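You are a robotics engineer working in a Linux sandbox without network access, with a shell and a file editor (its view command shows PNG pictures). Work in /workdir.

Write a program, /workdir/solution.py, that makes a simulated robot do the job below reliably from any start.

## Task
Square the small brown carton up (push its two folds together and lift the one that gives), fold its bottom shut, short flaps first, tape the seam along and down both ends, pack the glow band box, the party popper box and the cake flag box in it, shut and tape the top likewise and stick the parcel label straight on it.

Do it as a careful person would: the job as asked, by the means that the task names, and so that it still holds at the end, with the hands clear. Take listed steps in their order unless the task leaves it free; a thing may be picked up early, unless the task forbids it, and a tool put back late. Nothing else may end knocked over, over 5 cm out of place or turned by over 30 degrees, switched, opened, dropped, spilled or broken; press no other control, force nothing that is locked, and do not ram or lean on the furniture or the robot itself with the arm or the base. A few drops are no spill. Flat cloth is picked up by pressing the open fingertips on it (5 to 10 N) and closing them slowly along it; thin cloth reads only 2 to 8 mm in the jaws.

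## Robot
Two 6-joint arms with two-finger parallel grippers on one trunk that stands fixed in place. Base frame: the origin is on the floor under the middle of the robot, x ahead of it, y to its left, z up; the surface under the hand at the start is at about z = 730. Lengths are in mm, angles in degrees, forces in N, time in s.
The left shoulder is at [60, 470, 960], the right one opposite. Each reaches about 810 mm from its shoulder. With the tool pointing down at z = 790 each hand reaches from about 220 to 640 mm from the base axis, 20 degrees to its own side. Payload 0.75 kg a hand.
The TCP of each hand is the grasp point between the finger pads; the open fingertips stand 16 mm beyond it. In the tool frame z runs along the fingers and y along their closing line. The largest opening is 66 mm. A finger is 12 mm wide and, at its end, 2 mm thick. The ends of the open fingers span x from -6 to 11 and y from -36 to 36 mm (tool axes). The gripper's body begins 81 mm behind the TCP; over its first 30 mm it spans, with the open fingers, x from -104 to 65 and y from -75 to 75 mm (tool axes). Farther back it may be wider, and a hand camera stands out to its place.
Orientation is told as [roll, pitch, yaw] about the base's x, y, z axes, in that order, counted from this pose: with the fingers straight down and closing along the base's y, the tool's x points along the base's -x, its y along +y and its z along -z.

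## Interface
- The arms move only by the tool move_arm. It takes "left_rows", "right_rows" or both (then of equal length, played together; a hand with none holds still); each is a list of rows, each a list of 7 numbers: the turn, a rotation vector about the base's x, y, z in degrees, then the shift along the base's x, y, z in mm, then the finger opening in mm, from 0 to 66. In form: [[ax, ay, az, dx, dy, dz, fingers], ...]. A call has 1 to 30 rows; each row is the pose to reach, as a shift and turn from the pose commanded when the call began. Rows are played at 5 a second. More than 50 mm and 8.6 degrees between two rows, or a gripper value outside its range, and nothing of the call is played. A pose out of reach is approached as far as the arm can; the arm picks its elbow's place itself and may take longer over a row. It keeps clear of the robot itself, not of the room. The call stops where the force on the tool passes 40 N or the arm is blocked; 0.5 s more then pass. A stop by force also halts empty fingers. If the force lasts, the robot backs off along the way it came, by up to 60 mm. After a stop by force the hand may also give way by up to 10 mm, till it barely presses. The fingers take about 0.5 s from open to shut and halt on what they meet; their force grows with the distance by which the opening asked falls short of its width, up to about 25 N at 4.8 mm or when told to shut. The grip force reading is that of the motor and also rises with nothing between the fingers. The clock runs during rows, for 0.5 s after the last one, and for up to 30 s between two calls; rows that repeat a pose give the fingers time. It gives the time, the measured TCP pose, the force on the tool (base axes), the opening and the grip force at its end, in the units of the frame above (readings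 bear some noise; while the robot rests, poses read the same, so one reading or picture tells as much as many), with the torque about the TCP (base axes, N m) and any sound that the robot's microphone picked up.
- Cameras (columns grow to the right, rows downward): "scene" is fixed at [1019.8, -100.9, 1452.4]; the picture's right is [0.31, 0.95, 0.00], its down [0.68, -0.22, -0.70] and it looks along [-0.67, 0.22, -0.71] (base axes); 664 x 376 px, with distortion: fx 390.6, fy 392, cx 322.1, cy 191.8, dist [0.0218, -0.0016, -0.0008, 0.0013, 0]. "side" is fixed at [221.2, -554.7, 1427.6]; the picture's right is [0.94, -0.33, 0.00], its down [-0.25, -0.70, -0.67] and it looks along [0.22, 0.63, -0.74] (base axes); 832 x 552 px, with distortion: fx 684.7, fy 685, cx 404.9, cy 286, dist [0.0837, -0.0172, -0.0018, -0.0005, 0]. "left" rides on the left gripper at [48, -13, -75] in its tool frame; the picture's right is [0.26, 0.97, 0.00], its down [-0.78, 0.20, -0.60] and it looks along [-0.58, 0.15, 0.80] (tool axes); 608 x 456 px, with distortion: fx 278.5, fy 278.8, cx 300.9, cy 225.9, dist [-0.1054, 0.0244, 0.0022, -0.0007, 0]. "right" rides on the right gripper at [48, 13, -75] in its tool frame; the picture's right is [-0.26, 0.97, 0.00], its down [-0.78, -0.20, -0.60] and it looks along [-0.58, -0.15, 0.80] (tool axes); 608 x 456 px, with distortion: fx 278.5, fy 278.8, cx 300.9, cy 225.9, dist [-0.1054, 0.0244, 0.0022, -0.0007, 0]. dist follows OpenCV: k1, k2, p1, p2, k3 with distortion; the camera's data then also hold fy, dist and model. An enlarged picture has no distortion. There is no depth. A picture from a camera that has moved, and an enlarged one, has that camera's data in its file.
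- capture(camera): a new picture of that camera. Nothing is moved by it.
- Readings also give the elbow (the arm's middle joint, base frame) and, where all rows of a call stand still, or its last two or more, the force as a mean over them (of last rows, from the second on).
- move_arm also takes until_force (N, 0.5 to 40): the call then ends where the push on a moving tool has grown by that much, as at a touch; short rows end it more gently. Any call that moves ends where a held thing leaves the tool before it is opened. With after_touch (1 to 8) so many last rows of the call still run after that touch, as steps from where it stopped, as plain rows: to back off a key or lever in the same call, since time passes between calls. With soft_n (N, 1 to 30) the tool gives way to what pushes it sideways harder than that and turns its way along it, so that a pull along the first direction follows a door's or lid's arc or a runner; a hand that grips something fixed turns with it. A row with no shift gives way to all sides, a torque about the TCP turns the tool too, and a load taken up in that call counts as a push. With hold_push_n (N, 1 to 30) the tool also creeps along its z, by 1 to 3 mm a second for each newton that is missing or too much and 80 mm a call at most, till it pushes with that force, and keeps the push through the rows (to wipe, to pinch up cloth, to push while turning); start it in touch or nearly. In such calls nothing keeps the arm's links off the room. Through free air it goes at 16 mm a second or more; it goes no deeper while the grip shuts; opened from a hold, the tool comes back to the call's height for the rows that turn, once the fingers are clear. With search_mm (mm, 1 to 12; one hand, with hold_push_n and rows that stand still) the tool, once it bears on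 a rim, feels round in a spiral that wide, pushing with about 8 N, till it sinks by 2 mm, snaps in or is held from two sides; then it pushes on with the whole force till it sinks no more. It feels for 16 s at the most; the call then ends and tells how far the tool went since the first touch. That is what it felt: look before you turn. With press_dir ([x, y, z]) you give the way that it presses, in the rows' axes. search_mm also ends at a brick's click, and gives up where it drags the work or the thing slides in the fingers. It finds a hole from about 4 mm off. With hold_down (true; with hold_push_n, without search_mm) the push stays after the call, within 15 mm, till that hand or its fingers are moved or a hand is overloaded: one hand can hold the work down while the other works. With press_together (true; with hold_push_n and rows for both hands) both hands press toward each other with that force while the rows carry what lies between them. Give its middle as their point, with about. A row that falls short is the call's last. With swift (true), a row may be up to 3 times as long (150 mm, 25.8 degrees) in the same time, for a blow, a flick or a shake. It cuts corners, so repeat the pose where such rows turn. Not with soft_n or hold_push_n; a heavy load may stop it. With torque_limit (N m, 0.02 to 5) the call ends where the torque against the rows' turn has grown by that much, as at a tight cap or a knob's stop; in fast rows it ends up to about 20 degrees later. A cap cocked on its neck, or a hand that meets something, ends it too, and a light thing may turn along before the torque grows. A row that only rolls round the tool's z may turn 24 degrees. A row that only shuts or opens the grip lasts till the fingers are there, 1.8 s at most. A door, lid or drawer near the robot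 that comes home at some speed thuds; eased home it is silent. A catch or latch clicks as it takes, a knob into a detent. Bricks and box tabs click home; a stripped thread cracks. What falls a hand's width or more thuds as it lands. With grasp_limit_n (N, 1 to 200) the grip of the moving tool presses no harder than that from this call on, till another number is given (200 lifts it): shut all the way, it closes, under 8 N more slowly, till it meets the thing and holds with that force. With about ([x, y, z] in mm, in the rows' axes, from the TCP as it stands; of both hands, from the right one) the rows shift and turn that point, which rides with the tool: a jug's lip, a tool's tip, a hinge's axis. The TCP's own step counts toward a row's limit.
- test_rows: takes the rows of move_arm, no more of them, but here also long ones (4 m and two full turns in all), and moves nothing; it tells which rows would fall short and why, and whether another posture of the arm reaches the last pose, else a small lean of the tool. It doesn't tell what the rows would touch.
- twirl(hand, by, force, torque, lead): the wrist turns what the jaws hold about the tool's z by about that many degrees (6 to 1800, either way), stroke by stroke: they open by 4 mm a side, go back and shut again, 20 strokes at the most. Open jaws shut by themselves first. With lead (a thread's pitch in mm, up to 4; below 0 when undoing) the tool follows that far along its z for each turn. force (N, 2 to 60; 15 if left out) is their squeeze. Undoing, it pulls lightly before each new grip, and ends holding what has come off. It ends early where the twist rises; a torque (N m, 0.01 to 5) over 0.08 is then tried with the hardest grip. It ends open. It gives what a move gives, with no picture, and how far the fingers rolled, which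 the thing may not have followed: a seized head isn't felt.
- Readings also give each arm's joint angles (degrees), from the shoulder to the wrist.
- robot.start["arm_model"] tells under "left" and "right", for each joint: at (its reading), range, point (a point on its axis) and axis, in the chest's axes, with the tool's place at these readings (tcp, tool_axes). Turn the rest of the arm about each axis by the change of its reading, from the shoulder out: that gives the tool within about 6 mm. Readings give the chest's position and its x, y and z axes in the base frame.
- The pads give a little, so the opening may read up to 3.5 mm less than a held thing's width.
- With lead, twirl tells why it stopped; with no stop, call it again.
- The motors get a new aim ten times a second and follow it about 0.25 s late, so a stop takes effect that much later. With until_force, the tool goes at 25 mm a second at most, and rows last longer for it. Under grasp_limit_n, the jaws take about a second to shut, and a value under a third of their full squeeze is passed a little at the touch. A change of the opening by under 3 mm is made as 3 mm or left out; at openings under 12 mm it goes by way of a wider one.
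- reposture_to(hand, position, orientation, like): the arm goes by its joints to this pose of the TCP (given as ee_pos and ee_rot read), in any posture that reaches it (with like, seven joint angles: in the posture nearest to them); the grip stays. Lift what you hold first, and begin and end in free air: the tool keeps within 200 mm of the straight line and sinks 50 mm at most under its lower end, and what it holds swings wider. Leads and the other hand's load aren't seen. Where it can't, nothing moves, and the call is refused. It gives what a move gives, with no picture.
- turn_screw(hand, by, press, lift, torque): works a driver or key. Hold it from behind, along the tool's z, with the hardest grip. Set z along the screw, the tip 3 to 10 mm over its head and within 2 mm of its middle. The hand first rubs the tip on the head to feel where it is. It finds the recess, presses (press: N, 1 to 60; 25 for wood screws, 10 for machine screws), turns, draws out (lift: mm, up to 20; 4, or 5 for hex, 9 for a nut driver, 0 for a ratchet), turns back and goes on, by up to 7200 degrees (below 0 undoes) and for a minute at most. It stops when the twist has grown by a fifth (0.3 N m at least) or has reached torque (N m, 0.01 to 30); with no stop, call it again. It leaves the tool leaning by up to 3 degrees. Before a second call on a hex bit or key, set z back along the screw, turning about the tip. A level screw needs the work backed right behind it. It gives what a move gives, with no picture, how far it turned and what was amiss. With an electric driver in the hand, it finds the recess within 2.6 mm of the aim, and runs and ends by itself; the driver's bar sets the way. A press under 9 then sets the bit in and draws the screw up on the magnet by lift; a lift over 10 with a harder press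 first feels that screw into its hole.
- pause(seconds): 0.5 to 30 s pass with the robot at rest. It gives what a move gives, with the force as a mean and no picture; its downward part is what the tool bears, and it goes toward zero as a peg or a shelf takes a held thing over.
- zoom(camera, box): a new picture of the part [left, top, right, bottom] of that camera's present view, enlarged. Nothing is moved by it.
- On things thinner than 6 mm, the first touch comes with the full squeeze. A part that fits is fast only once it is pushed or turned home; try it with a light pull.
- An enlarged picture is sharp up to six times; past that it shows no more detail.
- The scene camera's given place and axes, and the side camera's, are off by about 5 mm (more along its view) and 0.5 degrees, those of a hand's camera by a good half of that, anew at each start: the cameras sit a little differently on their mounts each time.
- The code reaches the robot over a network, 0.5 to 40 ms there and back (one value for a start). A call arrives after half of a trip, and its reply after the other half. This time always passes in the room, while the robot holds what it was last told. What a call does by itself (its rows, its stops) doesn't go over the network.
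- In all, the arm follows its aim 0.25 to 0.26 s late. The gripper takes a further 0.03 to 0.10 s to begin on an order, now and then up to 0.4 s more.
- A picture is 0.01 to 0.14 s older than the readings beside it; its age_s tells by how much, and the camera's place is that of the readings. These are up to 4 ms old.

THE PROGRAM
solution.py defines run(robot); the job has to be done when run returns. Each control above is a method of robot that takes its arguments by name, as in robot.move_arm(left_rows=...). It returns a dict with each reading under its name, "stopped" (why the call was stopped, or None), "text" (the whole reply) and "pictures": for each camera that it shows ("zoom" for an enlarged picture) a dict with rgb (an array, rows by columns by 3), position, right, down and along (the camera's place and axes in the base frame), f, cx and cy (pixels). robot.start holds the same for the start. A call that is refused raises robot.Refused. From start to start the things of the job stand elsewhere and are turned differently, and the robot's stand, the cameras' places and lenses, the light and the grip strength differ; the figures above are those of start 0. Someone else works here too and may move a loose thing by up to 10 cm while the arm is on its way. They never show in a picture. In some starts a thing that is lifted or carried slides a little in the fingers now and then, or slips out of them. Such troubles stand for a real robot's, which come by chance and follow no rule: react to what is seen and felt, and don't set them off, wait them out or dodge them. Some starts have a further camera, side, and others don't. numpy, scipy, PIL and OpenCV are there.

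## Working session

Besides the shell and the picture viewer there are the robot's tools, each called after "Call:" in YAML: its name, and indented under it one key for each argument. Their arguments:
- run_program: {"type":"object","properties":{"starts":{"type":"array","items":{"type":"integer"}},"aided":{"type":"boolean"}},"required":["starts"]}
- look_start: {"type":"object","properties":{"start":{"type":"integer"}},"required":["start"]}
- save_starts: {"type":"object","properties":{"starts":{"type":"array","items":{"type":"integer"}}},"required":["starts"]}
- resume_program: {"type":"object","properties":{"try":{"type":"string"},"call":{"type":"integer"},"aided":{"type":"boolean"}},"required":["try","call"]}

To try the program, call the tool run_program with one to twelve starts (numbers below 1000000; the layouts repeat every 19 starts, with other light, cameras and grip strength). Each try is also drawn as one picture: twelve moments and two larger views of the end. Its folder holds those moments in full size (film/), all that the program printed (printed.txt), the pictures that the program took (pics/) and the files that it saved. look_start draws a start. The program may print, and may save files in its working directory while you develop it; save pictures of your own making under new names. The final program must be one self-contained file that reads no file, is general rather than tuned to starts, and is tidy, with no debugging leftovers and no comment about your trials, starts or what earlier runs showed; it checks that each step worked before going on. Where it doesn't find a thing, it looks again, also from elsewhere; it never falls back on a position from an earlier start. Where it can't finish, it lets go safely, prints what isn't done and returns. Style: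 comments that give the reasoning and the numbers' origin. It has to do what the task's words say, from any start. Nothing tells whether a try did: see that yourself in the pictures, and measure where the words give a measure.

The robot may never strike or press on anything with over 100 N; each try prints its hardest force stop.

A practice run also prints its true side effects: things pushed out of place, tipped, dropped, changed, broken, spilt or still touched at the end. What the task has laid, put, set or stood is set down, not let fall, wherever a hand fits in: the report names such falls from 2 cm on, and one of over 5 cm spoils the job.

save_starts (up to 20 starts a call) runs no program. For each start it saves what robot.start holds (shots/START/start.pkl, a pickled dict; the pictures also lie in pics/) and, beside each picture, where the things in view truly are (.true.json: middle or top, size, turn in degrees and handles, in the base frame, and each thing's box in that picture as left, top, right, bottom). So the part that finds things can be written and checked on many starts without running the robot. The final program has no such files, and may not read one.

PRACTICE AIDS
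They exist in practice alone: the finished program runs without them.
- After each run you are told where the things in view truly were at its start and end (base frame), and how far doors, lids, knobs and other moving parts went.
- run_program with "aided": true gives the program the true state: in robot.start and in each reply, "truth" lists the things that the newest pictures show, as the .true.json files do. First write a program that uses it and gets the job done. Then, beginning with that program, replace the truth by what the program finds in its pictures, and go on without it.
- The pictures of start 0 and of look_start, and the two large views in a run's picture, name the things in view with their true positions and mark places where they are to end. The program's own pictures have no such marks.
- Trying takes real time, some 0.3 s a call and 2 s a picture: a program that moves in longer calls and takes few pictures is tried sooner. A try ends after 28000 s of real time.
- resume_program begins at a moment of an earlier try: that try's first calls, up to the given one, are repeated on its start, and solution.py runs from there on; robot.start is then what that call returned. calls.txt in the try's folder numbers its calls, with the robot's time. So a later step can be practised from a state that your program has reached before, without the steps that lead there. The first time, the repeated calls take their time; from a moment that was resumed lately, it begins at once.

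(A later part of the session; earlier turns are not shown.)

```bash
cd /workdir/w; cat find.py
```

```text
# ---------------------------------------------------------------- finding things

# Hue (degrees) and least saturation of each paint, in a picture balanced so that the table is grey.
PAINTS = {'card': (18, 44, .25), 'green': (85, 170, .22), 'blue': (195, 250, .22), 'pink': (315, 378, .16), 'red': (340, 376, .3)}


def sample(image, pixels):
    """An image's values at pixels, and zero outside of it."""
    flat = np.float32(pixels).reshape(-1, 2)
    rows = np.pad(flat, ((0, -len(flat) % 512), (0, 0))).reshape(-1, 512, 2)
    values = cv2.remap(image, rows, None, cv2.INTER_LINEAR) if len(flat) else image[:0]
    return values.reshape(-1, *image.shape[2:])[:len(flat)].reshape(pixels.shape[:-1] + image.shape[2:])


@functools.lru_cache(30)
def balanced(view):
    """The picture in parts of the table's colour, which takes out exposure and colour cast."""
    rgb = cv2.GaussianBlur(np.float32(view.rgb), (0, 0), .7)
    points = np.array(lattice(range(220, 590, 8), range(-540, 720, 8), [TABLE], 0), float)[:, :3]
    pixels = view.project(points[np.linalg.norm(points - view.p, axis=1) < 3 * (view.p[2] - TABLE)])
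    seen = sample(rgb, pixels)[sample(view.free, pixels) > 0]
    grey = seen[(seen.min(1) > 70) & (np.abs(seen[:, :2] / (seen[:, 2:] + 1) - (.89, .93)) < (.19, .12)).all(1)]
    return rgb / np.float32(np.median(grey, 0) if len(grey) > 20 else (175, 180, 200))


@functools.lru_cache(100)
def painted(view, paint):
    """Where the picture has that paint."""
    hue, saturation, value = cv2.split(cv2.cvtColor(balanced(view), cv2.COLOR_RGB2HSV))
    if paint in PAINTS:
        low, high, least = PAINTS[paint]
        mask = ((hue - low) % 360 < high - low) & (saturation > least) & (value > .12)
    else:
        grey = saturation < .25
        mask = {'black': grey & (value < .55), 'white': grey & (value > 1.1), 'odd': (value > 1.15) | (saturation > .3) & (value > .4)}[paint]
    return np.uint8(255) * (mask & (view.free > 0))


@functools.lru_cache(36)
def edges(view, paints, blur):
    """Thin ridges along the edges near these paints, as cosine and sine of twice their normal's direction."""
    if blur:
        wide = cv2.GaussianBlur(edges(view, paints, 0), (0, 0), blur) * np.hypot(1, blur / .8)
        return np.float32(wide / np.maximum(1, np.linalg.norm(wide, axis=2, keepdims=True)))
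    image = np.log(balanced(view) + .15)
    gx, gy = cv2.Sobel(image, -1, 1, 0, scale=1 / 8), cv2.Sobel(image, -1, 0, 1, scale=1 / 8)
    power = (gx * gx + gy * gy).sum(2)
    near = cv2.dilate(np.max([painted(view, paint) for paint in paints], 0), np.ones((5, 5))) > 0
    weight = near * cv2.erode(view.free, np.ones((5, 5))) / (cv2.dilate(power, np.ones((3, 3))) + .035 ** 2)
    return np.float32(np.dstack([(gx * gx - gy * gy).sum(2), 2 * (gx * gy).sum(2)]) * weight[..., None])


def block_marks(block):
    """Marks along a block's edges: place, tangent and the normals of the two faces that meet there."""
    marks = []
    for i, j, k in ((0, 1, 2), (1, 2, 0), (2, 0, 1)):
        count = int(block.half[i] / 4)
        along = np.linspace(-1, 1, 2 * count + 1)[1::2, None] * block.half[i] * block.R[:, i]
        for a, b in itertools.product((block.R[:, j], -block.R[:, j]), (block.R[:, k], -block.R[:, k])):
            marks.append(np.c_[block.centre + a * block.half[j] + b * block.half[k] + along, np.tile(np.r_[block.R[:, i], a, b], (count, 1))])
    return np.vstack(marks).reshape(-1, 4, 3)


def ring_marks(gun, centre, radius, z):
    return np.array([[gun.at(centre + radius * heading(a) + z * Z), *(gun.R @ d for d in (heading(a + 90), heading(a), np.sign(z) * Z))]
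                     for a in np.arange(0, 360, 360 / radius)])


def outline(thing):
    """A thing's marks, and the blocks that can hide them."""
    if isinstance(thing, Gun):
        handle = thing.part((-87.5, -16, 0), (131, 19, 28))
        rings = [ring_marks(thing, Gun.ROLL, radius, z) for radius, z in ((54, 24), (54, -24), (37.5, 25))]
        roll = [Block(thing.at(Gun.ROLL), thing.R @ Rz(a), (103, 28, 47)) for a in range(0, 180, 30)]
        if isinstance(thing, HeldGun):
            tab = Block(thing.at((140.5, -33.5, 0)), thing.R @ Rz(-43.5), (26, .2, 48))
            roller = [ring_marks(thing, Gun.ROLLER, 12, z) for z in (24, -24)]
            return np.vstack([block_marks(tab)] * 2 + roller + rings), [handle, tab] + roll
        return np.vstack([block_marks(handle)] * 2 + rings), [handle] + roll
    blocks = [thing.part((5.2, 0, -.5), (107.5, 120, 74)), thing.label()] if isinstance(thing, Feeder) else thing.blocks()
    return np.vstack([block_marks(block) for block in blocks]), blocks


def in_sight(view, marks, blocks):
    """Those of the marks that face the camera with nothing in between."""
    rays = view.p - marks[:, 0]
    facing = np.einsum('nkj,nj->nk', marks[:, 2:], rays).max(1) > 0
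    marks, rays = marks[facing], rays[facing]
    R, centre, half = (np.array([getattr(b, name) for b in blocks]) for name in ('R', 'centre', 'half'))
    start, step = (marks[:, 0] - centre[:, None]) @ R, rays @ R + 1e-9
    reach = np.abs(np.maximum(half - .1, .05)[:, None] / step)
    enter, leave = (-start / step - reach).max(2), (-start / step + reach).min(2)
    return marks[~((enter < leave) & (leave > 0) & (enter < 1)).any(0)]


def agreement(view, paints, blur, points, tangents):
    """For points (..., n, 3) with tangents (n, 3): how well the picture has an edge there, from -1 to 1."""
    middle = points.reshape(-1, *tangents.shape).mean(0)
    along = view.project(middle + tangents) - view.project(middle)
    twice = 2 * atan2(along[:, 1], along[:, 0])
    found = sample(edges(view, paints, blur), view.project(points))
    return -found[..., 0] * cos(twice) - found[..., 1] * sin(twice)


def support(views, paints, marks, blocks, blur=1.):
    """The agreement of all marks that the pictures can show."""
    found = []
    for view in views:
        shown = in_sight(view, marks, blocks)
        shown = shown[sample(view.free, view.project(shown[:, 0])) > 0]
        found.append(agreement(view, paints, blur, shown[:, 0], shown[:, 1]) if len(shown) else [])
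    return np.concatenate(found)


def slide(views, paints, thing, reach, swing, axes=np.eye(3)):
    """Shift a thing in the plane of the first two axes and turn it about the third till its edges fit best:
    first all over the given range on blurred edges, then ever nearer on sharper ones."""
    grain = np.median([norm(view.p - thing.centre) / view.focal[0] for view in views])
    for blur in (4., 2., 1., 1.):
        marks, blocks = outline(thing)
        radius = np.sqrt(((marks[:, 0] - thing.centre) ** 2).sum(1).mean())
        step = min(blur * grain, reach / 3)
        shifts = np.arange(-(reach // step), reach // step + 1) * step
        shifts = np.array([a * axes[:, 0] + b * axes[:, 1] for a in shifts for b in shifts])
        twist = min(np.degrees(step / radius), swing / 2)
        angles = np.arange(-(swing // twist), swing // twist + 1) * twist
        score = np.zeros((len(angles), len(shifts)))
        for view in views:
            shown = in_sight(view, marks, blocks)[::2 if blur > 2 else 1]
            for row, angle in zip(score, angles):
                R = turn(axes[:, 2] * angle)
                points = thing.centre + (shown[:, 0] - thing.centre) @ R.T + shifts[:, None]
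                row += agreement(view, paints, blur, points, shown[:, 1] @ R.T).sum(1) if len(shown) else 0
        i, j = np.unravel_index(score.argmax(), score.shape)
        thing, reach, swing = thing.moved(shifts[j], turn(axes[:, 2] * angles[i])), 1.2 * step, 1.2 * twist
    return thing


BOXES = {'glow band box': (180, 36, 36), 'party popper box': (110, 52, 42), 'cake flag box': (95, 50, 32)}
BOARDS = {'tape gun board': (350, 240, 9), 'order board': (160, 340, 9)}
CARD, ONE_WAY = ('card',), ('tape gun', 'label feeder')
# In the order of the search: what is found can't be taken for a later thing.
COLOURS = {'tape gun': ('red', 'card'), 'glow band box': ('green',), 'party popper box': ('blue',), 'cake flag box': ('pink',),
           'label feeder': ('black', 'white'), 'carton': CARD, **dict.fromkeys(BOARDS, CARD)}
# The table as a grid of cells of 4 mm.
CELLS = np.stack(np.meshgrid(np.arange(140., 720, 4), np.arange(-620., 760, 4), [0.], indexing='ij'), -1)[:, :, 0]


def make(name, place=(0, 0), yaw=0., floor=TABLE + 9):
    """A thing as it lies on a board, or on another floor."""
    if name == 'carton':
        return Carton(place, 90 + wrap(yaw, 180), lying=True, shear=2.)
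    if name in ONE_WAY:
        kind, height = (Gun, 29) if name == 'tape gun' else (Feeder, 37.5)
        return kind(vec(*place, floor + height), Rz(yaw))
    size = {**BOXES, **BOARDS}[name]
    return Block(vec(*place, (TABLE if name in BOARDS else floor) + size[2] / 2), Rz(yaw), size)


def patches(name, thing):
    """A thing's painted patches, each as a block whose middle is at the level where it is best seen."""
    if name == 'tape gun':
        return [('red', thing.part((38, 8.5, 25), (64, 64, 0))), ('red', thing.part((-87.5, -16, 10), (131, 21, 0)))]
    if name == 'label feeder':
        return [('black', thing.part((0, 0, -30), (118, 120, 0))), ('white', thing.label())]
    if name == 'carton':
        return [('card', Block(thing.c, Rz(thing.az - 90), (253, 372, 0)))]
    if name in BOXES:
        return [(COLOURS[name][0], thing), ('white', thing.part((0, 0, thing.half[2]), (66, 2 * thing.half[1] - 12, 0)))]
    return [('card', thing)]


def within(block, points, by=0.):
    """Whether points lie over or under a level block that is grown by so much."""
    return (np.abs((points - block.centre) @ block.R)[..., :2] < block.half[:2] + by).all(-1)


def plan_view(views, paint, level):
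    """For each cell the share of the pictures that show that paint there, at that level."""
    points, votes, count = CELLS + level * Z, 0, .3
    for view in views:
        pixels = view.project(points)
        seen = (sample(view.free, pixels) > 0) * np.clip(3 * (view.p[2] - level) / np.linalg.norm(points - view.p, axis=2) - 1, 0, 1)
        votes, count = votes + seen * sample(painted(view, paint), pixels) / 255, count + seen
    return np.float32(votes / count)


def candidates(views, name, area):
    """Places and turns within an area of cells at which the plan view is like a thing: each of its patches
    painted, and a rim round that not. The best comes first, and the others differ from it in their turn."""
    parts, found = patches(name, make(name)), []
    maps = [plan_view(views, paint, block.centre[2]) * area for paint, block in parts]
    size = int(max(norm(block.half) + norm(block.centre[:2]) for _, block in parts) / 4) + 5
    grid, period = CELLS[:2 * size + 1, :2 * size + 1] - CELLS[size, size], 360 if name in ONE_WAY else 180
    for yaw in range(0, period, 6):
        points, score = grid @ Rz(yaw), 1
        for (_, block), share in zip(parts, maps):
            inside = within(block, points)
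            rim = within(block, points, 16) & ~inside
            kernel = inside / inside.sum() - .6 * rim / rim.sum()
            score = score * np.maximum(cv2.filter2D(share, -1, kernel, borderType=cv2.BORDER_CONSTANT), 0)
        found.append((score.max(), yaw, tuple(CELLS[np.unravel_index(score.argmax(), score.shape)][:2])))
    least = max(.4 * max(found)[0], .02)
    while found and max(found)[0] > least:
        _, yaw, place = max(found)
        yield place, yaw
        found = [other for other in found if abs(wrap(other[1] - yaw, period)) > 25]


def rating(name, views, thing):
    """How well the pictures bear a thing out: 0.4 to 0.75 where it truly is, under 0.3 elsewhere."""
    found = support(views, COLOURS[name], *outline(thing))
    return found.sum() / max(len(found), 25)


def best_of(name, views, options, least=.36):
    """The first option that fits well, else the best one, or None if none fits."""
    best = None
    for thing in options:
        value = rating(name, views, thing)
        if value > least:
            best, least = thing, value
        if value > .47:
            break
    return best


def showing(views, place, count=6):
    """The nearest pictures that show a place, and not from too low."""
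    good = [view for view in views if sample(view.free, view.project(place)[None])[0] and unit(view.p - place)[2] > .45]
    return sorted(good, key=lambda view: norm(view.p - place))[:count]


def search(views, name, area, boards=None):
    """A thing, wherever it lies within an area of cells, or None. It lies on a board unless the boards say otherwise."""
    guesses = [make(name, place, yaw) for place, yaw in itertools.islice(candidates(views, name, area), 5)]
    if boards:
        guesses = [make(name, g.centre[:2], g.yaw, TABLE + 9 * any(within(b, g.centre) for b in boards)) for g in guesses]
    near = showing(views, guesses[0].centre) if guesses else []
    return best_of(name, near, (slide(near, COLOURS[name], guess, 30, 14) for guess in guesses)) if near else None


def find_things(views):
    """All things of the job that the pictures show."""
    things, area = {}, CELLS[..., 0] > 170
    for name in COLOURS:
        thing = search(views, name, area)
        if thing:
            things[name] = thing
            if COLOURS[name][0] in ('red', 'card'):
                area = area & ~np.any([within(block, CELLS, 6) for _, block in patches(name, thing)], 0)
    return things


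def strangers(views, things):
    """Whatever else lies on the table, as blocks; their height is taken as 60 mm."""
    odd = plan_view(views, 'odd', TABLE + 15) > .6
    for name, thing in things.items():
        odd &= ~within(patches(name, thing)[0][1] if name == 'carton' else thing, CELLS, 30)
    count, labels = cv2.connectedComponents(cv2.morphologyEx(np.uint8(odd), cv2.MORPH_OPEN, np.ones((7, 7))))
    boxes = [cv2.minAreaRect(np.float32(CELLS[labels == k][:, :2])) for k in range(1, count)]
    return [Block((*middle, TABLE + 30), Rz(yaw), (*size, 60)) for middle, size, yaw in boxes if size[0] * size[1] > 2500]


def lengthwise(name, views, thing):
    """The thing where it fits best along its own length; its long edges alone would fit anywhere."""
    return max((thing.moved(shift * thing.R[:, 0], np.eye(3)) for shift in range(-108, 109, 4)),
               key=lambda option: (support(views, COLOURS[name], *outline(option), 2.) - .2).sum())


def fit_thing(name, views, guess, boards):
    """A thing at or near its last place, or as far off as someone may have moved it."""
    def refined(thing):
        return thing and slide(views, COLOURS[name], lengthwise(name, views, thing), 6, 3)

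    near = refined(slide(views, COLOURS[name], guess, 14, 6))
    if rating(name, views, near) > .6 and norm(near.centre - guess.centre) < 15:
        return near
    far = refined(search(views, name, np.linalg.norm((CELLS - guess.centre)[..., :2], axis=2) < 170 + guess.half[0], boards))
    return best_of(name, views, [max(filter(None, (far, near)), key=lambda thing: rating(name, views, thing))], .5)


def stays(name, views, thing):
    """Whether a last look from close by still finds the thing in its place."""
    seen = slide(views, COLOURS[name], thing, 9, 3)
    seen = seen if name == 'carton' else lengthwise(name, views, seen)
    return norm(seen.centre - thing.centre) < 7 and rating(name, views, seen) > (.15 if name == 'carton' else .35)


def tape_along(views, carton):
    """Whether there is tape at 15 places along the seam, from the left end wall over the top to the right one.
    Tape has at least 23 % more red to its blue than the card beside it, and bare card at most 8 %."""
    ends = [[(carton.c + s * 113.7 * carton.u + z * Z, s * carton.u) for z in (5, 20, 35)] for s in (1, -1)]
    top = [(carton.c + along * carton.u + 52 * Z, Z) for along in range(100, -101, -25)]
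    found = []
    for place, normal in ends[0] + top + ends[1][::-1]:
        contrasts = [0]
        for view in views:
            pixels = view.project(place + vec(-14, -8, 8, 14, -50, -40, 40, 50)[:, None] * carton.v)
            colour, free = np.log(sample(balanced(view), pixels) + .02), sample(view.free, pixels) > 0
            red = colour[:, 0] - colour[:, 2]
            if unit(view.p - place) @ normal > .25 and min(free[:4].sum(), free[4:].sum()) > 1:
                contrasts.append(np.median(red[:4][free[:4]]) - np.median(red[4:][free[4:]]))
        found.append(max(contrasts) > .14)
    return np.array(found)


def fit_held_gun(views, pose):
    """The gun in the tool's axes, or None."""
    def placed(how):
        gun = HeldGun.hanging(*how)
        return HeldGun(pose[0] + pose[1] @ gun.centre, pose[1] @ gun.R)

    def merit(how, blur):
        odd = norm((how - vec(how[0], 0, 63, 8)) / (10, 10, 10, 5))
        return support(views, COLOURS['tape gun'], *outline(placed(how)), blur).sum() - 3 * odd ** 2

    def climb(how):
        for blur, size in ((3., 1), (1.5, .5), (1., .25)):
            best, steps = merit(how, blur), size * np.array([(1.5, 0, 0, 0), (0, 1.5, 0, 0), (0, 0, 4, 0), (0, 0, 0, 3), (1, 0, 0, 3.5)])
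            for step in [*steps, *-steps] * 3:
                while (value := merit(how + step, blur)) > best:
                    best, how = value, how + step
        return best, tuple(how)

    grid = [vec(angle, pry, along, 8) for angle in range(9, 64, 3) for pry in (-6, -3, 0, 3, 6) for along in (58, 66, 74)]
    how = max(climb(start) for start in sorted(grid, key=lambda how: -merit(how, 4.))[:3])[1]
    return best_of('tape gun', views, [placed(how)]) and HeldGun.hanging(*how)


def refine_carton(views, guess, reach, swing):
    """The carton's place, shear and flap angles, beginning with a guess."""
    def merit(option, part=slice(None)):
        blocks = option.blocks()
        found = support(views, CARD, np.vstack([block_marks(block) for block in blocks[part]]), blocks, 1.5)
        return (found - .25).sum() - .04 * np.abs(option.upper - guess.upper).sum()

    def sheared(shear):
        """While it lies, most of what is seen is the upper wall, so that one is kept in its place."""
        return carton.but(shear=shear, place=carton.place + carton.lying * 75 * (cos(shear) - cos(carton.shear)) * carton.u[:2])

    carton = slide(views, CARD, guess, reach, swing)
    for changes, wide in ((np.arange(-24, 25, 4), True), (np.arange(-4, 5, 2), False)):
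        if guess.shear > 15 and not guess.lower:
            carton = max((sheared(carton.shear + change / 2) for change in changes), key=merit)
        for k in (1, 3, 0, 2) * (not guess.lying and not guess.taped):
            if k % 2 or min(carton.upper[1::2]) < 60:
                angles = np.arange(-30, 96 if k % 2 else 126, 5) if wide else carton.upper[k] + changes
                carton = max((carton.but(upper=np.where(np.arange(4) == k, angle, carton.upper)) for angle in angles),
                             key=lambda option: merit(option, slice(3 * k + 1, 3 * k + 2)))
        carton = slide(views, CARD, carton, changes[-1] / 2, changes[-1] / 6)
    return carton


def fit_carton(views, guess):
    """The carton as the pictures show it, or None. If it isn't as expected, it is sought farther off,
    and an open tube also at other shears."""
    near = refine_carton(views, guess, 45, 12)
    if rating('carton', views, near) > .42:
        return near
    shears = (2, 20, 40, 60, 80) if guess.lying and not guess.lower else (guess.shear,)
    return best_of('carton', views, itertools.chain([near], (refine_carton(views, guess.but(shear=a), 120, 24) for a in shears)), .33)
```

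```bash
cd /workdir/w; sed -n 1,400p job.py
```

```text
# ---------------------------------------------------------------- looking

TOUR = [(-11, -25, 115, 22, 78, -130), (-12, -13, 135, 91, 60, -125), (-13, -9, 126, 76, 57, -33),
        (30, 10, 110, 35, 55, -45), (32, 23, 64, 12, 81, -111), (5, 5, 100, 0, 72, 0), (48, 0, 95, -12, 62, -20),
        (74, -8, 100, -33, 72, -4), (68, -15, 130, -89, 41, 41), (47, 24, 59, -10, 83, 91),
        (75, -12, 119, -42, 83, 116), (43, 39, 64, -22, 106, 98), (40, 15, 100, -5, 50, 60)]


class Watcher(Traveller):
    """Arms that look at things with their hand cameras."""

    def __init__(self, robot):
        super().__init__(robot)
        self.rig, self.things, self.carton = None, {}, None

    def picture(self, h):
        view = View(h, self.robot.capture(camera=h)['pictures'][h], {k: self.reading(k) for k in HANDS})
        return self.without_other_arm(self.rig.place(view)) if self.rig else view

    def without_other_arm(self, view):
        h = OTHER[view.name]
        q = view.readings[h] + self.offset[h]
        view.hide(arm_balls(h, q, self.width(h)))
        view.hide(np.c_[np.linspace(shoulder(h), links(h, q)[0], 9), np.full(9, 45)])
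        return view

    def calibrate(self):
        self.room['unseen'] = [Block((500, 0, TABLE + 50), np.eye(3), (1000, 2000, 100))]
        views = []
        for q in TOUR:
            self.travel(dict.fromkeys(HANDS, vec(*q)), dict.fromkeys(HANDS, 66))
            if not views:
                for h in HANDS:
                    self.jump(h, self.aim[h] + 1)
            views += [self.picture(h) for h in HANDS]
        self.rig = Rig(views[:2])
        if min(self.rig.fit(views).values()) < 300:
            raise Trouble('the hand cameras could not be calibrated')
        for h in HANDS:
            self.correct(h, self.rig.error[h][:6])
        self.travel(dict.fromkeys(HANDS, vec(30, 10, 100, 20, 55, -45)))
        self.gauge()
        views = [self.without_other_arm(view) for view in views]
        for x, y, slope in ((400, 340, 21), (320, 200, 25), (500, 250, 35), (400, 340, 40), (None, 0, 0)):
            things = find_things(views)
            if len(things) == len(COLOURS):
                break
            if x is None:
                raise Trouble('not found: ' + ', '.join(name for name in COLOURS if name not in things))
            views += self.watch({h: self.station(h, vec(x, s * y, TABLE), 440, 180 - s * 40, slope) for h, s in SIDE.items()})
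        for name, thing in things.items():
            self.note(name, thing)
        self.room['other things'] = strangers(views, things)
        del self.room['unseen']

    def note(self, name, thing):
        self.things[name] = thing
        self.room[name] = thing.blocks()
        if name == 'carton':
            self.carton = thing

    def station(self, h, target, distance, bearing, slope):
        """A pose whose camera sees the target clear of the fingers, from that bearing and that far off the
        vertical. What is out of reach is looked at from nearer to the robot."""
        for nearer in range(0, 200, 20):
            for turned in (0, 15, -15, 30, -30):
                offset = distance * (sin(slope) * heading(bearing + turned) + cos(slope) * Z) - nearer * unit(vec(1, 0, .3))
                bearing_, slope_ = atan2(offset[1], offset[0]), np.degrees(np.arccos(offset[2] / norm(offset)))
                R = lean(bearing_ + 180, slope_ - 21) if slope > 30 else \
                    turn(np.cross(Z, unit(offset)) * 57.3 - np.cross(Z, heading(bearing + turned)) * 21) @ lean(bearing + turned + 180, 0)
                stop = (target + offset - R @ self.rig.mount[h][0], R, 66)
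                q = solve(h, *stop[:2])
                if comfort(h, q) > 12 and q[4] > 15 and self.ease([{h: stop}], without=()) > 25:
                    return stop
        raise Trouble(f'the {h} hand finds no place to look from')

    def watch(self, stations):
        self.approach(stations)
        self.play([{h: (self.aim[h], 66, np.zeros(6)) for h in stations}])
        return [self.picture(h) for h in stations]

    def see_carton(self, hands=HANDS, steep=False, **expected):
        guess, views = self.carton.but(**expected), []
        self.note('carton', guess)
        target = vec(*guess.place, guess.c[2] + 10)
        for bearing, slope in [(20, 31)] * steep + [(25, 48), (-25, 48), (0, 35)]:
            views += self.watch({h: self.station(h, target, 420, 90 * SIDE[h] + bearing, slope) for h in hands})
            carton = fit_carton(views, guess) if len(views) > 1 else None
            if carton:
                self.note('carton', carton)
                return views
        raise Trouble('the carton is not to be seen as it should be')

    def see(self, name, h, bearing):
        guess, views = self.things[name], []
        for distance, turned, slope in ((300, 0, 21), (380, 40, 30), (380, -40, 30)):
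            views += self.watch({h: self.station(h, guess.centre, distance, bearing + turned, slope)})
            thing = fit_thing(name, views, guess, [self.things[board] for board in BOARDS])
            if thing:
                self.note(name, thing)
                return thing
        raise Trouble(f'the {name} is not to be seen')

    def still_there(self, name, *hands):
        return stays(name, [self.picture(h) for h in hands], self.things[name])


# ---------------------------------------------------------------- the job

# Where the carton stands for folding, taping and packing: both hands reach all round it there.
SPOT = vec(350, 0, 0)


def drag_stop(carton, height):
    """Open fingertips of both hands over the flat carton, which is 9 and 13 mm high there."""
    c = vec(*carton.place, TABLE + height)
    return {'left': (*tip(c + 135 * carton.u + 9 * Z, lean(carton.az + 180, 0)), 50),
            'right': (*tip(c - 115 * carton.u + 13 * Z, lean(carton.az, 0)), 50)}


class Squaring:
    """The hands' poses while the carton is pushed open from its present shear and slides to the right."""

    CORNER = (-5, 0, 16)

    def __init__(self, carton, slide):
        self.carton, self.slide, self.felt = carton, slide, {h: np.zeros(3) for h in HANDS}

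    def fold(self, shear):
        """The left fold, which stays on the table."""
        carton = self.carton
        gone = np.diff(np.interp([carton.shear, shear], [15, 75], [0, self.slide]))[0]
        return vec(*carton.place, TABLE) + (110 + 75 * cos(carton.shear) - gone) * carton.u

    def notch(self, shear):
        return self.fold(shear) - (220 + 150 * cos(shear)) * self.carton.u + 150 * sin(shear) * Z

    def left(self, shear, gap=-2., up=1., force=0., down=0.):
        u, tilt = self.carton.u, np.interp(shear, [45, 100], [20, 60])
        place = self.fold(shear) + (gap + 3.5 * sin(shear)) * u + (12 * sin(tilt) + up) * Z + self.felt['left']
        push = -force * cos(min(shear, 45)) * u - down * Z
        return {'left': (*tip(place, lean(self.carton.az + 180, tilt), self.CORNER), 50, push)}

    def right(self, shear, gap=-2., up=1., force=0., slant=None):
        u, slant = self.carton.u, min(shear, 45) if slant is None else slant
        place = self.notch(shear) - gap * u + up * Z + self.felt['right']
        return {'right': (*tip(place, lean(self.carton.az, 22), self.CORNER), 50, force * (cos(slant) * u - sin(slant) * Z))}

    def top(self, shear, force=0., up=0.):
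        """The left fingertips flat on the upper wall."""
        place = self.notch(shear) + 180 * self.carton.u + (5 + up + self.felt['left'][2]) * Z
        return {'left': (*tip(place, lean(self.carton.az + 180, 10), (2, 0, 16)), 50, -force * Z)}

    def both(self, shear, gap=-2., up=1., force=0.):
        return {**self.left(shear, gap, up, force), **self.right(shear, gap, up, force)}

    def result(self):
        return self.carton.but(place=self.fold(90) - 110 * self.carton.u, shear=90.)


def clamp_stop(c, az, rolled, hold, gap, force=0., up=0.):
    """Flat fingertips against both ends of the carton, which has been rolled away from the robot by that angle."""
    M, stop = Rz(az - 90) @ Ry(rolled), {}
    for h, s in SIDE.items():
        place = c + M @ vec(hold[0], s * (113.7 + gap), hold[1]) + up * Z
        stop[h] = (*tip(place, M @ Ry(-45) @ lean(-90 * s, 80), (-4, 0, 16)), 50, -s * force * heading(az))
    return stop


def flap_hand(h, az, tilt, folded, far=False):
    """A hand that leans in over an end of the carton, turned with a long flap: the way out across that flap,
    the tool's axes, and the side of the finger that is outside."""
    out = heading(az - 90) * (1 if far else -1)
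    R = turn(np.cross(out, Z) * folded) @ lean(az + 90 + 90 * SIDE[h], tilt)
    return out, R, np.sign(R[:, 1] @ out)


def hold_stop(carton, up=0., force=0., tilt=20.):
    """The left hand's open fingertips on both long flaps, one on each side of the seam."""
    return {'left': (*tip(carton.c + 80 * carton.u + (52 + up) * Z, lean(carton.az + 180, tilt), (7, 0, 16)), 66, -force * Z)}


def gun_grasp(gun, raised=0.):
    """The upright tool on the gun's handle, which has been raised by that angle about the gun's nose."""
    nose = gun.centre + gun.R @ vec(150, -18, -29)
    return nose + gun.R @ Ry(raised) @ vec(-206, 0, 24), gun.R @ DOWN @ Rz(180)


def reachable_gun(gun):
    """The gun, turned about its grip by as little as keeps the last joint off its stop during the lift.
    Jaws that close askew by that much turn the gun with them."""
    for twist in (0, 3, -3, 6, -6, 9, -9, 12, -12):
        grip = gun_grasp(gun)[0]
        turned = Gun(grip + Rz(twist) @ (gun.centre - grip), Rz(twist) @ gun.R)
        way = [solve('right', *gun_grasp(turned, raised)) for raised in (0, 40, 70)]
        if min(margin(q) for q in way) > 5.5 and way[0][5] * way[-1][5] > 0:
            return turned
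    raise Trouble('the tape gun is out of reach')


def gun_stop(held, roller, az, slope, force=(0, 0, 0)):
    """The tool pose that puts the gun's roller at a place, bound for az, with the handle raised by slope."""
    ahead = heading(az)
    x, y = -cos(slope) * ahead - sin(slope) * Z, cos(slope) * Z - sin(slope) * ahead
    R = np.column_stack([x, y, np.cross(x, y)]) @ held.R.T
    p = roller - R @ held.at(Gun.ROLLER)
    return {'right': (p, R, 0, wrench(vec(*force), roller - p) + wrench(3.5 * Z, R @ held.at(Gun.WEIGHT)))}


def label_stop(edge, az, grasp, along=0., up=0., opening=34, pitch=25., back=0.):
    """The left fingertips by the label's free edge; the label runs toward az. grasp holds the hand's heading
    from that direction and its roll. The pads pitch about the label's cross axis only, as its edge can't twist."""
    R = turn(heading(az + 90) * pitch) @ lean(az + grasp[0], 90, grasp[1])
    return {'left': (*tip(edge + along * heading(az) + up * Z - back * heading(az + grasp[0]), R), opening)}


def dab_stop(place, up, force=0.):
    return {'right': (*tip(place + up * Z, lean(90, 20), (7, 0, 16)), 0, -force * Z)}


class Packer(Watcher):
    PEEL = ((15, 6), (15, 16), (12, 35), (5, 60), (-10, 90), (-20, 120))
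    LAY = ((27, 90), (27, 60), (27, 45), (22, 35), (17, 22), (15, 10), (14, 4))
    # For each box: the hand, its place in the carton (along u and v), the tool's tilt toward the robot and
    # toward the hand's own side, and how far its middle lies ahead of the TCP.
    PACKING = {'glow band box': ('right', 0, 44, 20, 10, 0), 'party popper box': ('left', 53, -23, -10, 4, -28),
               'cake flag box': ('left', -60, -23, -10, 20, 30)}

    def __init__(self, robot):
        super().__init__(robot)
        self.gun_home = self.held_gun = None

    def steps(self):
        return [('looking round', self.calibrate), ('squaring the carton', self.square),
                ('standing it bottom up', self.stand_up),
                ('folding the short bottom flaps', self.fold_short), ('shutting the bottom', self.shut),
                ('taping the bottom', self.tape_half), ('turning it round', self.turn_round),
                ('taping the rest of the bottom', self.tape_half), ('turning it over', self.turn_over),
                ('spreading the top flaps', self.spread),
                *((f'packing the {name}', lambda name=name: self.pack(name)) for name in BOXES),
                ('folding the short top flaps', self.fold_short), ('shutting the top', self.shut),
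                ('taping the top', self.tape_half), ('turning it round', self.turn_round),
                ('taping the rest of the top', self.tape_half), ('sticking the label on', self.label)]

    # ------------------------------------------------------------ squaring

    def squaring_room(self, plan):
        carton, done = plan.carton, plan.result()
        way = [plan.both(carton.shear, 7)] + [plan.both(a) for a in (20, 45, 60, 75, 90) if a > carton.shear]
        way += [plan.left(90, 12, 8), plan.left(90, 20, 40), plan.top(135)]
        rim = moved(np.array(lattice((-127, 0, 127), (-185, -90, 90, 185), [0], 0), float), vec(*carton.place, TABLE + 4), Rz(carton.az - 90))
        rim = np.vstack([rim, rim + vec(0, 0, 60, 0)])
        sheet = gaps(rim, self.blocks('table', 'carton')).min() if carton.shear < 15 else 99
        return min(self.ease(way), sheet, self.ease([clamp_stop(done.c, done.az, 0, (-12, 35), 15)], HANDS) + 4)

    def best_squaring(self, cartons):
        def merit(plan):
            far = norm(plan.carton.place - self.carton.place) + abs(plan.carton.az - self.carton.az)
            askew = norm(plan.result().place - (370, -10)) + 3 * abs(plan.carton.az - 88) + plan.slide
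            return min(self.squaring_room(plan), 20) - far / 100 - askew / 25
        return max((Squaring(carton, slide) for carton in cartons for slide in (100, 120, 140)), key=merit)

    def drag(self, goal):
        start = self.carton
        between = [start.but(place=start.place + k * (goal.place - start.place), az=start.az + k * (goal.az - start.az))
                   for k in (.25, .5, .75, 1)]
        self.approach(drag_stop(start, 40))
        if not self.still_there('carton', *HANDS):
            return self.see_carton()
        self.move([drag_stop(start, 12), drag_stop(start, -6)], step=10)
        pressed = {h: self.error(h) for h in HANDS}
        self.move([drag_stop(carton, -6) for carton in between], step=10)
        behind = {h: (self.error(h) - pressed[h]) * (X + Y) for h in HANDS}
        self.move([{h: (self.goal(h)[0] - behind[h],) for h in HANDS}, drag_stop(goal, 4), drag_stop(goal, 50)], step=12)
        self.see_carton(place=goal.place, az=goal.az)

    def square(self):
        self.see_carton()
        for attempt in range(8):
            if self.carton.shear < 15:
                goal = self.best_squaring(self.carton.but(place=(x, y), az=az) for x in range(324, 461, 32)
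                                          for y in range(-20, 61, 20) for az in range(60, 121, 12))
                for size in (1, .5):
                    near = itertools.product((0, -16 * size, 16 * size), (0, -10 * size, 10 * size), (0, -6 * size, 6 * size))
                    goal = self.best_squaring(goal.carton.but(place=goal.carton.place + (x, y), az=goal.carton.az + az)
                                              for x, y, az in near)
                for _ in range(3):
                    if self.squaring_room(self.best_squaring([self.carton])) > min(12, self.squaring_room(goal) - 3):
                        break
                    self.drag(goal.carton)
            self.push_open(self.best_squaring([self.carton]), (3.1, 2.2, 3.8, 1.4)[attempt % 4])
            if self.carton.shear > 78:
                return
        raise Trouble('the carton does not stay open')

    def pinch_folds(self, plan, height):
        u = plan.carton.u
        self.move([plan.both(2, 7, 14), {**plan.left(2, 7, -3.5), **plan.right(2, 7, -4.2)}], step=8)
        plan.felt = {h: (self.error(h)[2] - 3.5) * Z + (9 + self.error('left') @ u) * u for h in HANDS}
        asked = height - 1.5
        for _ in range(5):
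            self.move([{**plan.left(2, up=-1, down=4), **plan.right(2, gap, asked)} for gap in (10, -5)], step=3)
            plan.felt['right'] += (3 + self.error('right') @ u) * u
            self.move([{**plan.left(2, -2, -1, 9, 6), **plan.right(2, -2, asked, 15)}], step=3)
            miss = asked + self.error('right')[2] - height
            if abs(miss) < 1.2:
                break
            asked -= np.clip(.7 * miss, -1.5, 1.5)
        self.move([{**plan.left(a, -2, -1, force, 6), **plan.right(a, -2, asked, 20)} for a, force in ((4, 12), (10, 14))], step=4)

    def push_open(self, plan, height):
        start, u = plan.carton.shear, plan.carton.u
        if self.squaring_room(plan) < -3:
            raise Trouble('there is no room to square the carton')
        self.approach(plan.both(start, 7, 40))
        if not self.still_there('carton', *HANDS):
            return self.see_carton()
        if start < 15:
            self.pinch_folds(plan, height)
        else:
            self.move([plan.both(start, 12, 4), plan.both(start, 7), plan.both(start, force=3), plan.both(start, force=8)], step=4)
        at = max(start, 10)
        for angles in ((15, 20), (25, 30, 35, 40, 45), (50, 55, 60, 65, 70), (75, 80, 85, 90)):
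            if at < 50 and (self.error('right') - self.error('left')) @ u > 7:
                self.move([plan.both(at, 4, 10), plan.both(at, 7, 60)], step=15)
                return self.see_carton()
            way = [plan.both(a, force=np.interp(a, [15, 45, 75], [20, 12, 8])) for a in angles if a > at]
            if way:
                self.move(way, step=4 if angles[0] < 20 else 8)
                at = angles[-1]
        self.move([plan.right(95, 0, force=10, slant=60), plan.right(104, 2, force=19, slant=88)], step=8)
        self.move([plan.left(90, 12, 8), plan.left(90, 54, 175), plan.top(104, up=20)], step=20)
        self.move([plan.top(104, 8), {**plan.top(112, 14), **plan.right(112, 2, force=6, slant=90)},
                   {**plan.top(116, 14), **plan.right(112, 10, 20)}], step=5)
        self.move([{**plan.top(125, 12), **plan.right(100, 30, 50)}] + [plan.top(135, 10)] * 8, step=6)
        self.move([plan.top(a, force) for a, force in ((130, 7), (120, 6), (110, 5), (100, 3), (92, 1))] + [plan.top(88, up=60)], step=8)
        self.see_carton(place=plan.result().place, shear=88.)

    # ------------------------------------------------------------ turning the carton

    def roll(self, goal, hold, height):
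        """Lift the carton between flat fingertips and roll it a quarter turn away from the robot."""
        start = self.carton

        def at(k, z, gap=0., force=14., up=0.):
            place = start.place + k * (goal.place - start.place)
            return clamp_stop(vec(*place, z), start.az + k * (goal.az - start.az), 90 * k, hold, gap, force, up)

        low, end = start.c[2], goal.c[2]
        self.approach(at(0, low, 25, 0, 60), flipped=HANDS)
        self.move([at(0, low, 15, 0)])
        self.settle(*HANDS)
        self.move([at(0, low)], step=4)
        self.move([at(k, height) for k in np.linspace(0, 1, 15)] + [at(1, end + 15)], step=20)
        self.move([at(1, end - 1), at(1, end - 1, 0, 0), at(1, end, 15, 0)], step=4)
        self.move([at(1, end, 35, 0, 30), at(1, end, 45, 0, 110)])
        self.carton = goal
        self.see_carton()

    def stand_up(self):
        self.roll(Carton(SPOT - 15 * X, 81.), (-12, 35), 915)

    def turn_over(self):
        self.roll(Carton((470, 10), 90., lying=True, lower=90.), (-48, 12), 895)
        start, goal = self.carton, Carton(SPOT + 10 * X, 85., lower=90.)

        def at(k, opening, lift=0., back=0., up=0.):
            M = Rz(start.az + k * (goal.az - start.az) - 90) @ Ry(90 * k)
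            c = vec(*(start.place + k * (goal.place - start.place)), TABLE + lift + 78.5 * cos(90 * k) + 52 * sin(90 * k))
            R = M @ lean(0, 59)
            return {h: (c + M @ vec(-110, s * 111.7, 20) - back * R[:, 2] + up * Z, R, opening) for h, s in SIDE.items()}

        self.approach(at(0, 40, back=55, up=30))
        self.move([at(0, 40, back=50), at(0, 40)], step=12)
        self.settle(*HANDS)
        self.move([at(0, 0), at(0, 0), at(0, 0)], grasp_limit_n=200)
        self.move([at(k, 0, 18) for k in np.linspace(0, 1, 13)], step=15)
        self.move([at(1, 0, -1)], step=5)
        self.move([at(1, 40, -1)] * 3 + [at(1, 40, up=50)], step=15)
        self.carton = goal
        self.see_carton()

    def shove(self, place, by):
        """Slide and turn the shut carton between the pads of two fingers. Both hands reach it only
        while the line between them lies within 45 degrees of the robot's y."""
        def at(c, line, out, force=0., up=0.):
            stop = {}
            for h, s in SIDE.items():
                side, pad = s * heading(line), (1, s * 33, 16)
                R = tool(-sin(33) * side - cos(33) * Z, heading(line))
                stop[h] = (*tip(c + out * side + (32 + up) * Z, R, pad), 66, wrench(-force * side, R @ pad))
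            return stop

        for _ in range(6):
            start = self.carton
            quarters = int(np.ceil(((42 if by >= 0 else 48) - start.az) / 90))
            line, half = start.az + 90 * quarters, (113.5, 78.5)[quarters % 2]
            part, end = np.clip(by, min(0, 45 - line), max(0, 135 - line)), vec(*place[:2], start.c[2])
```

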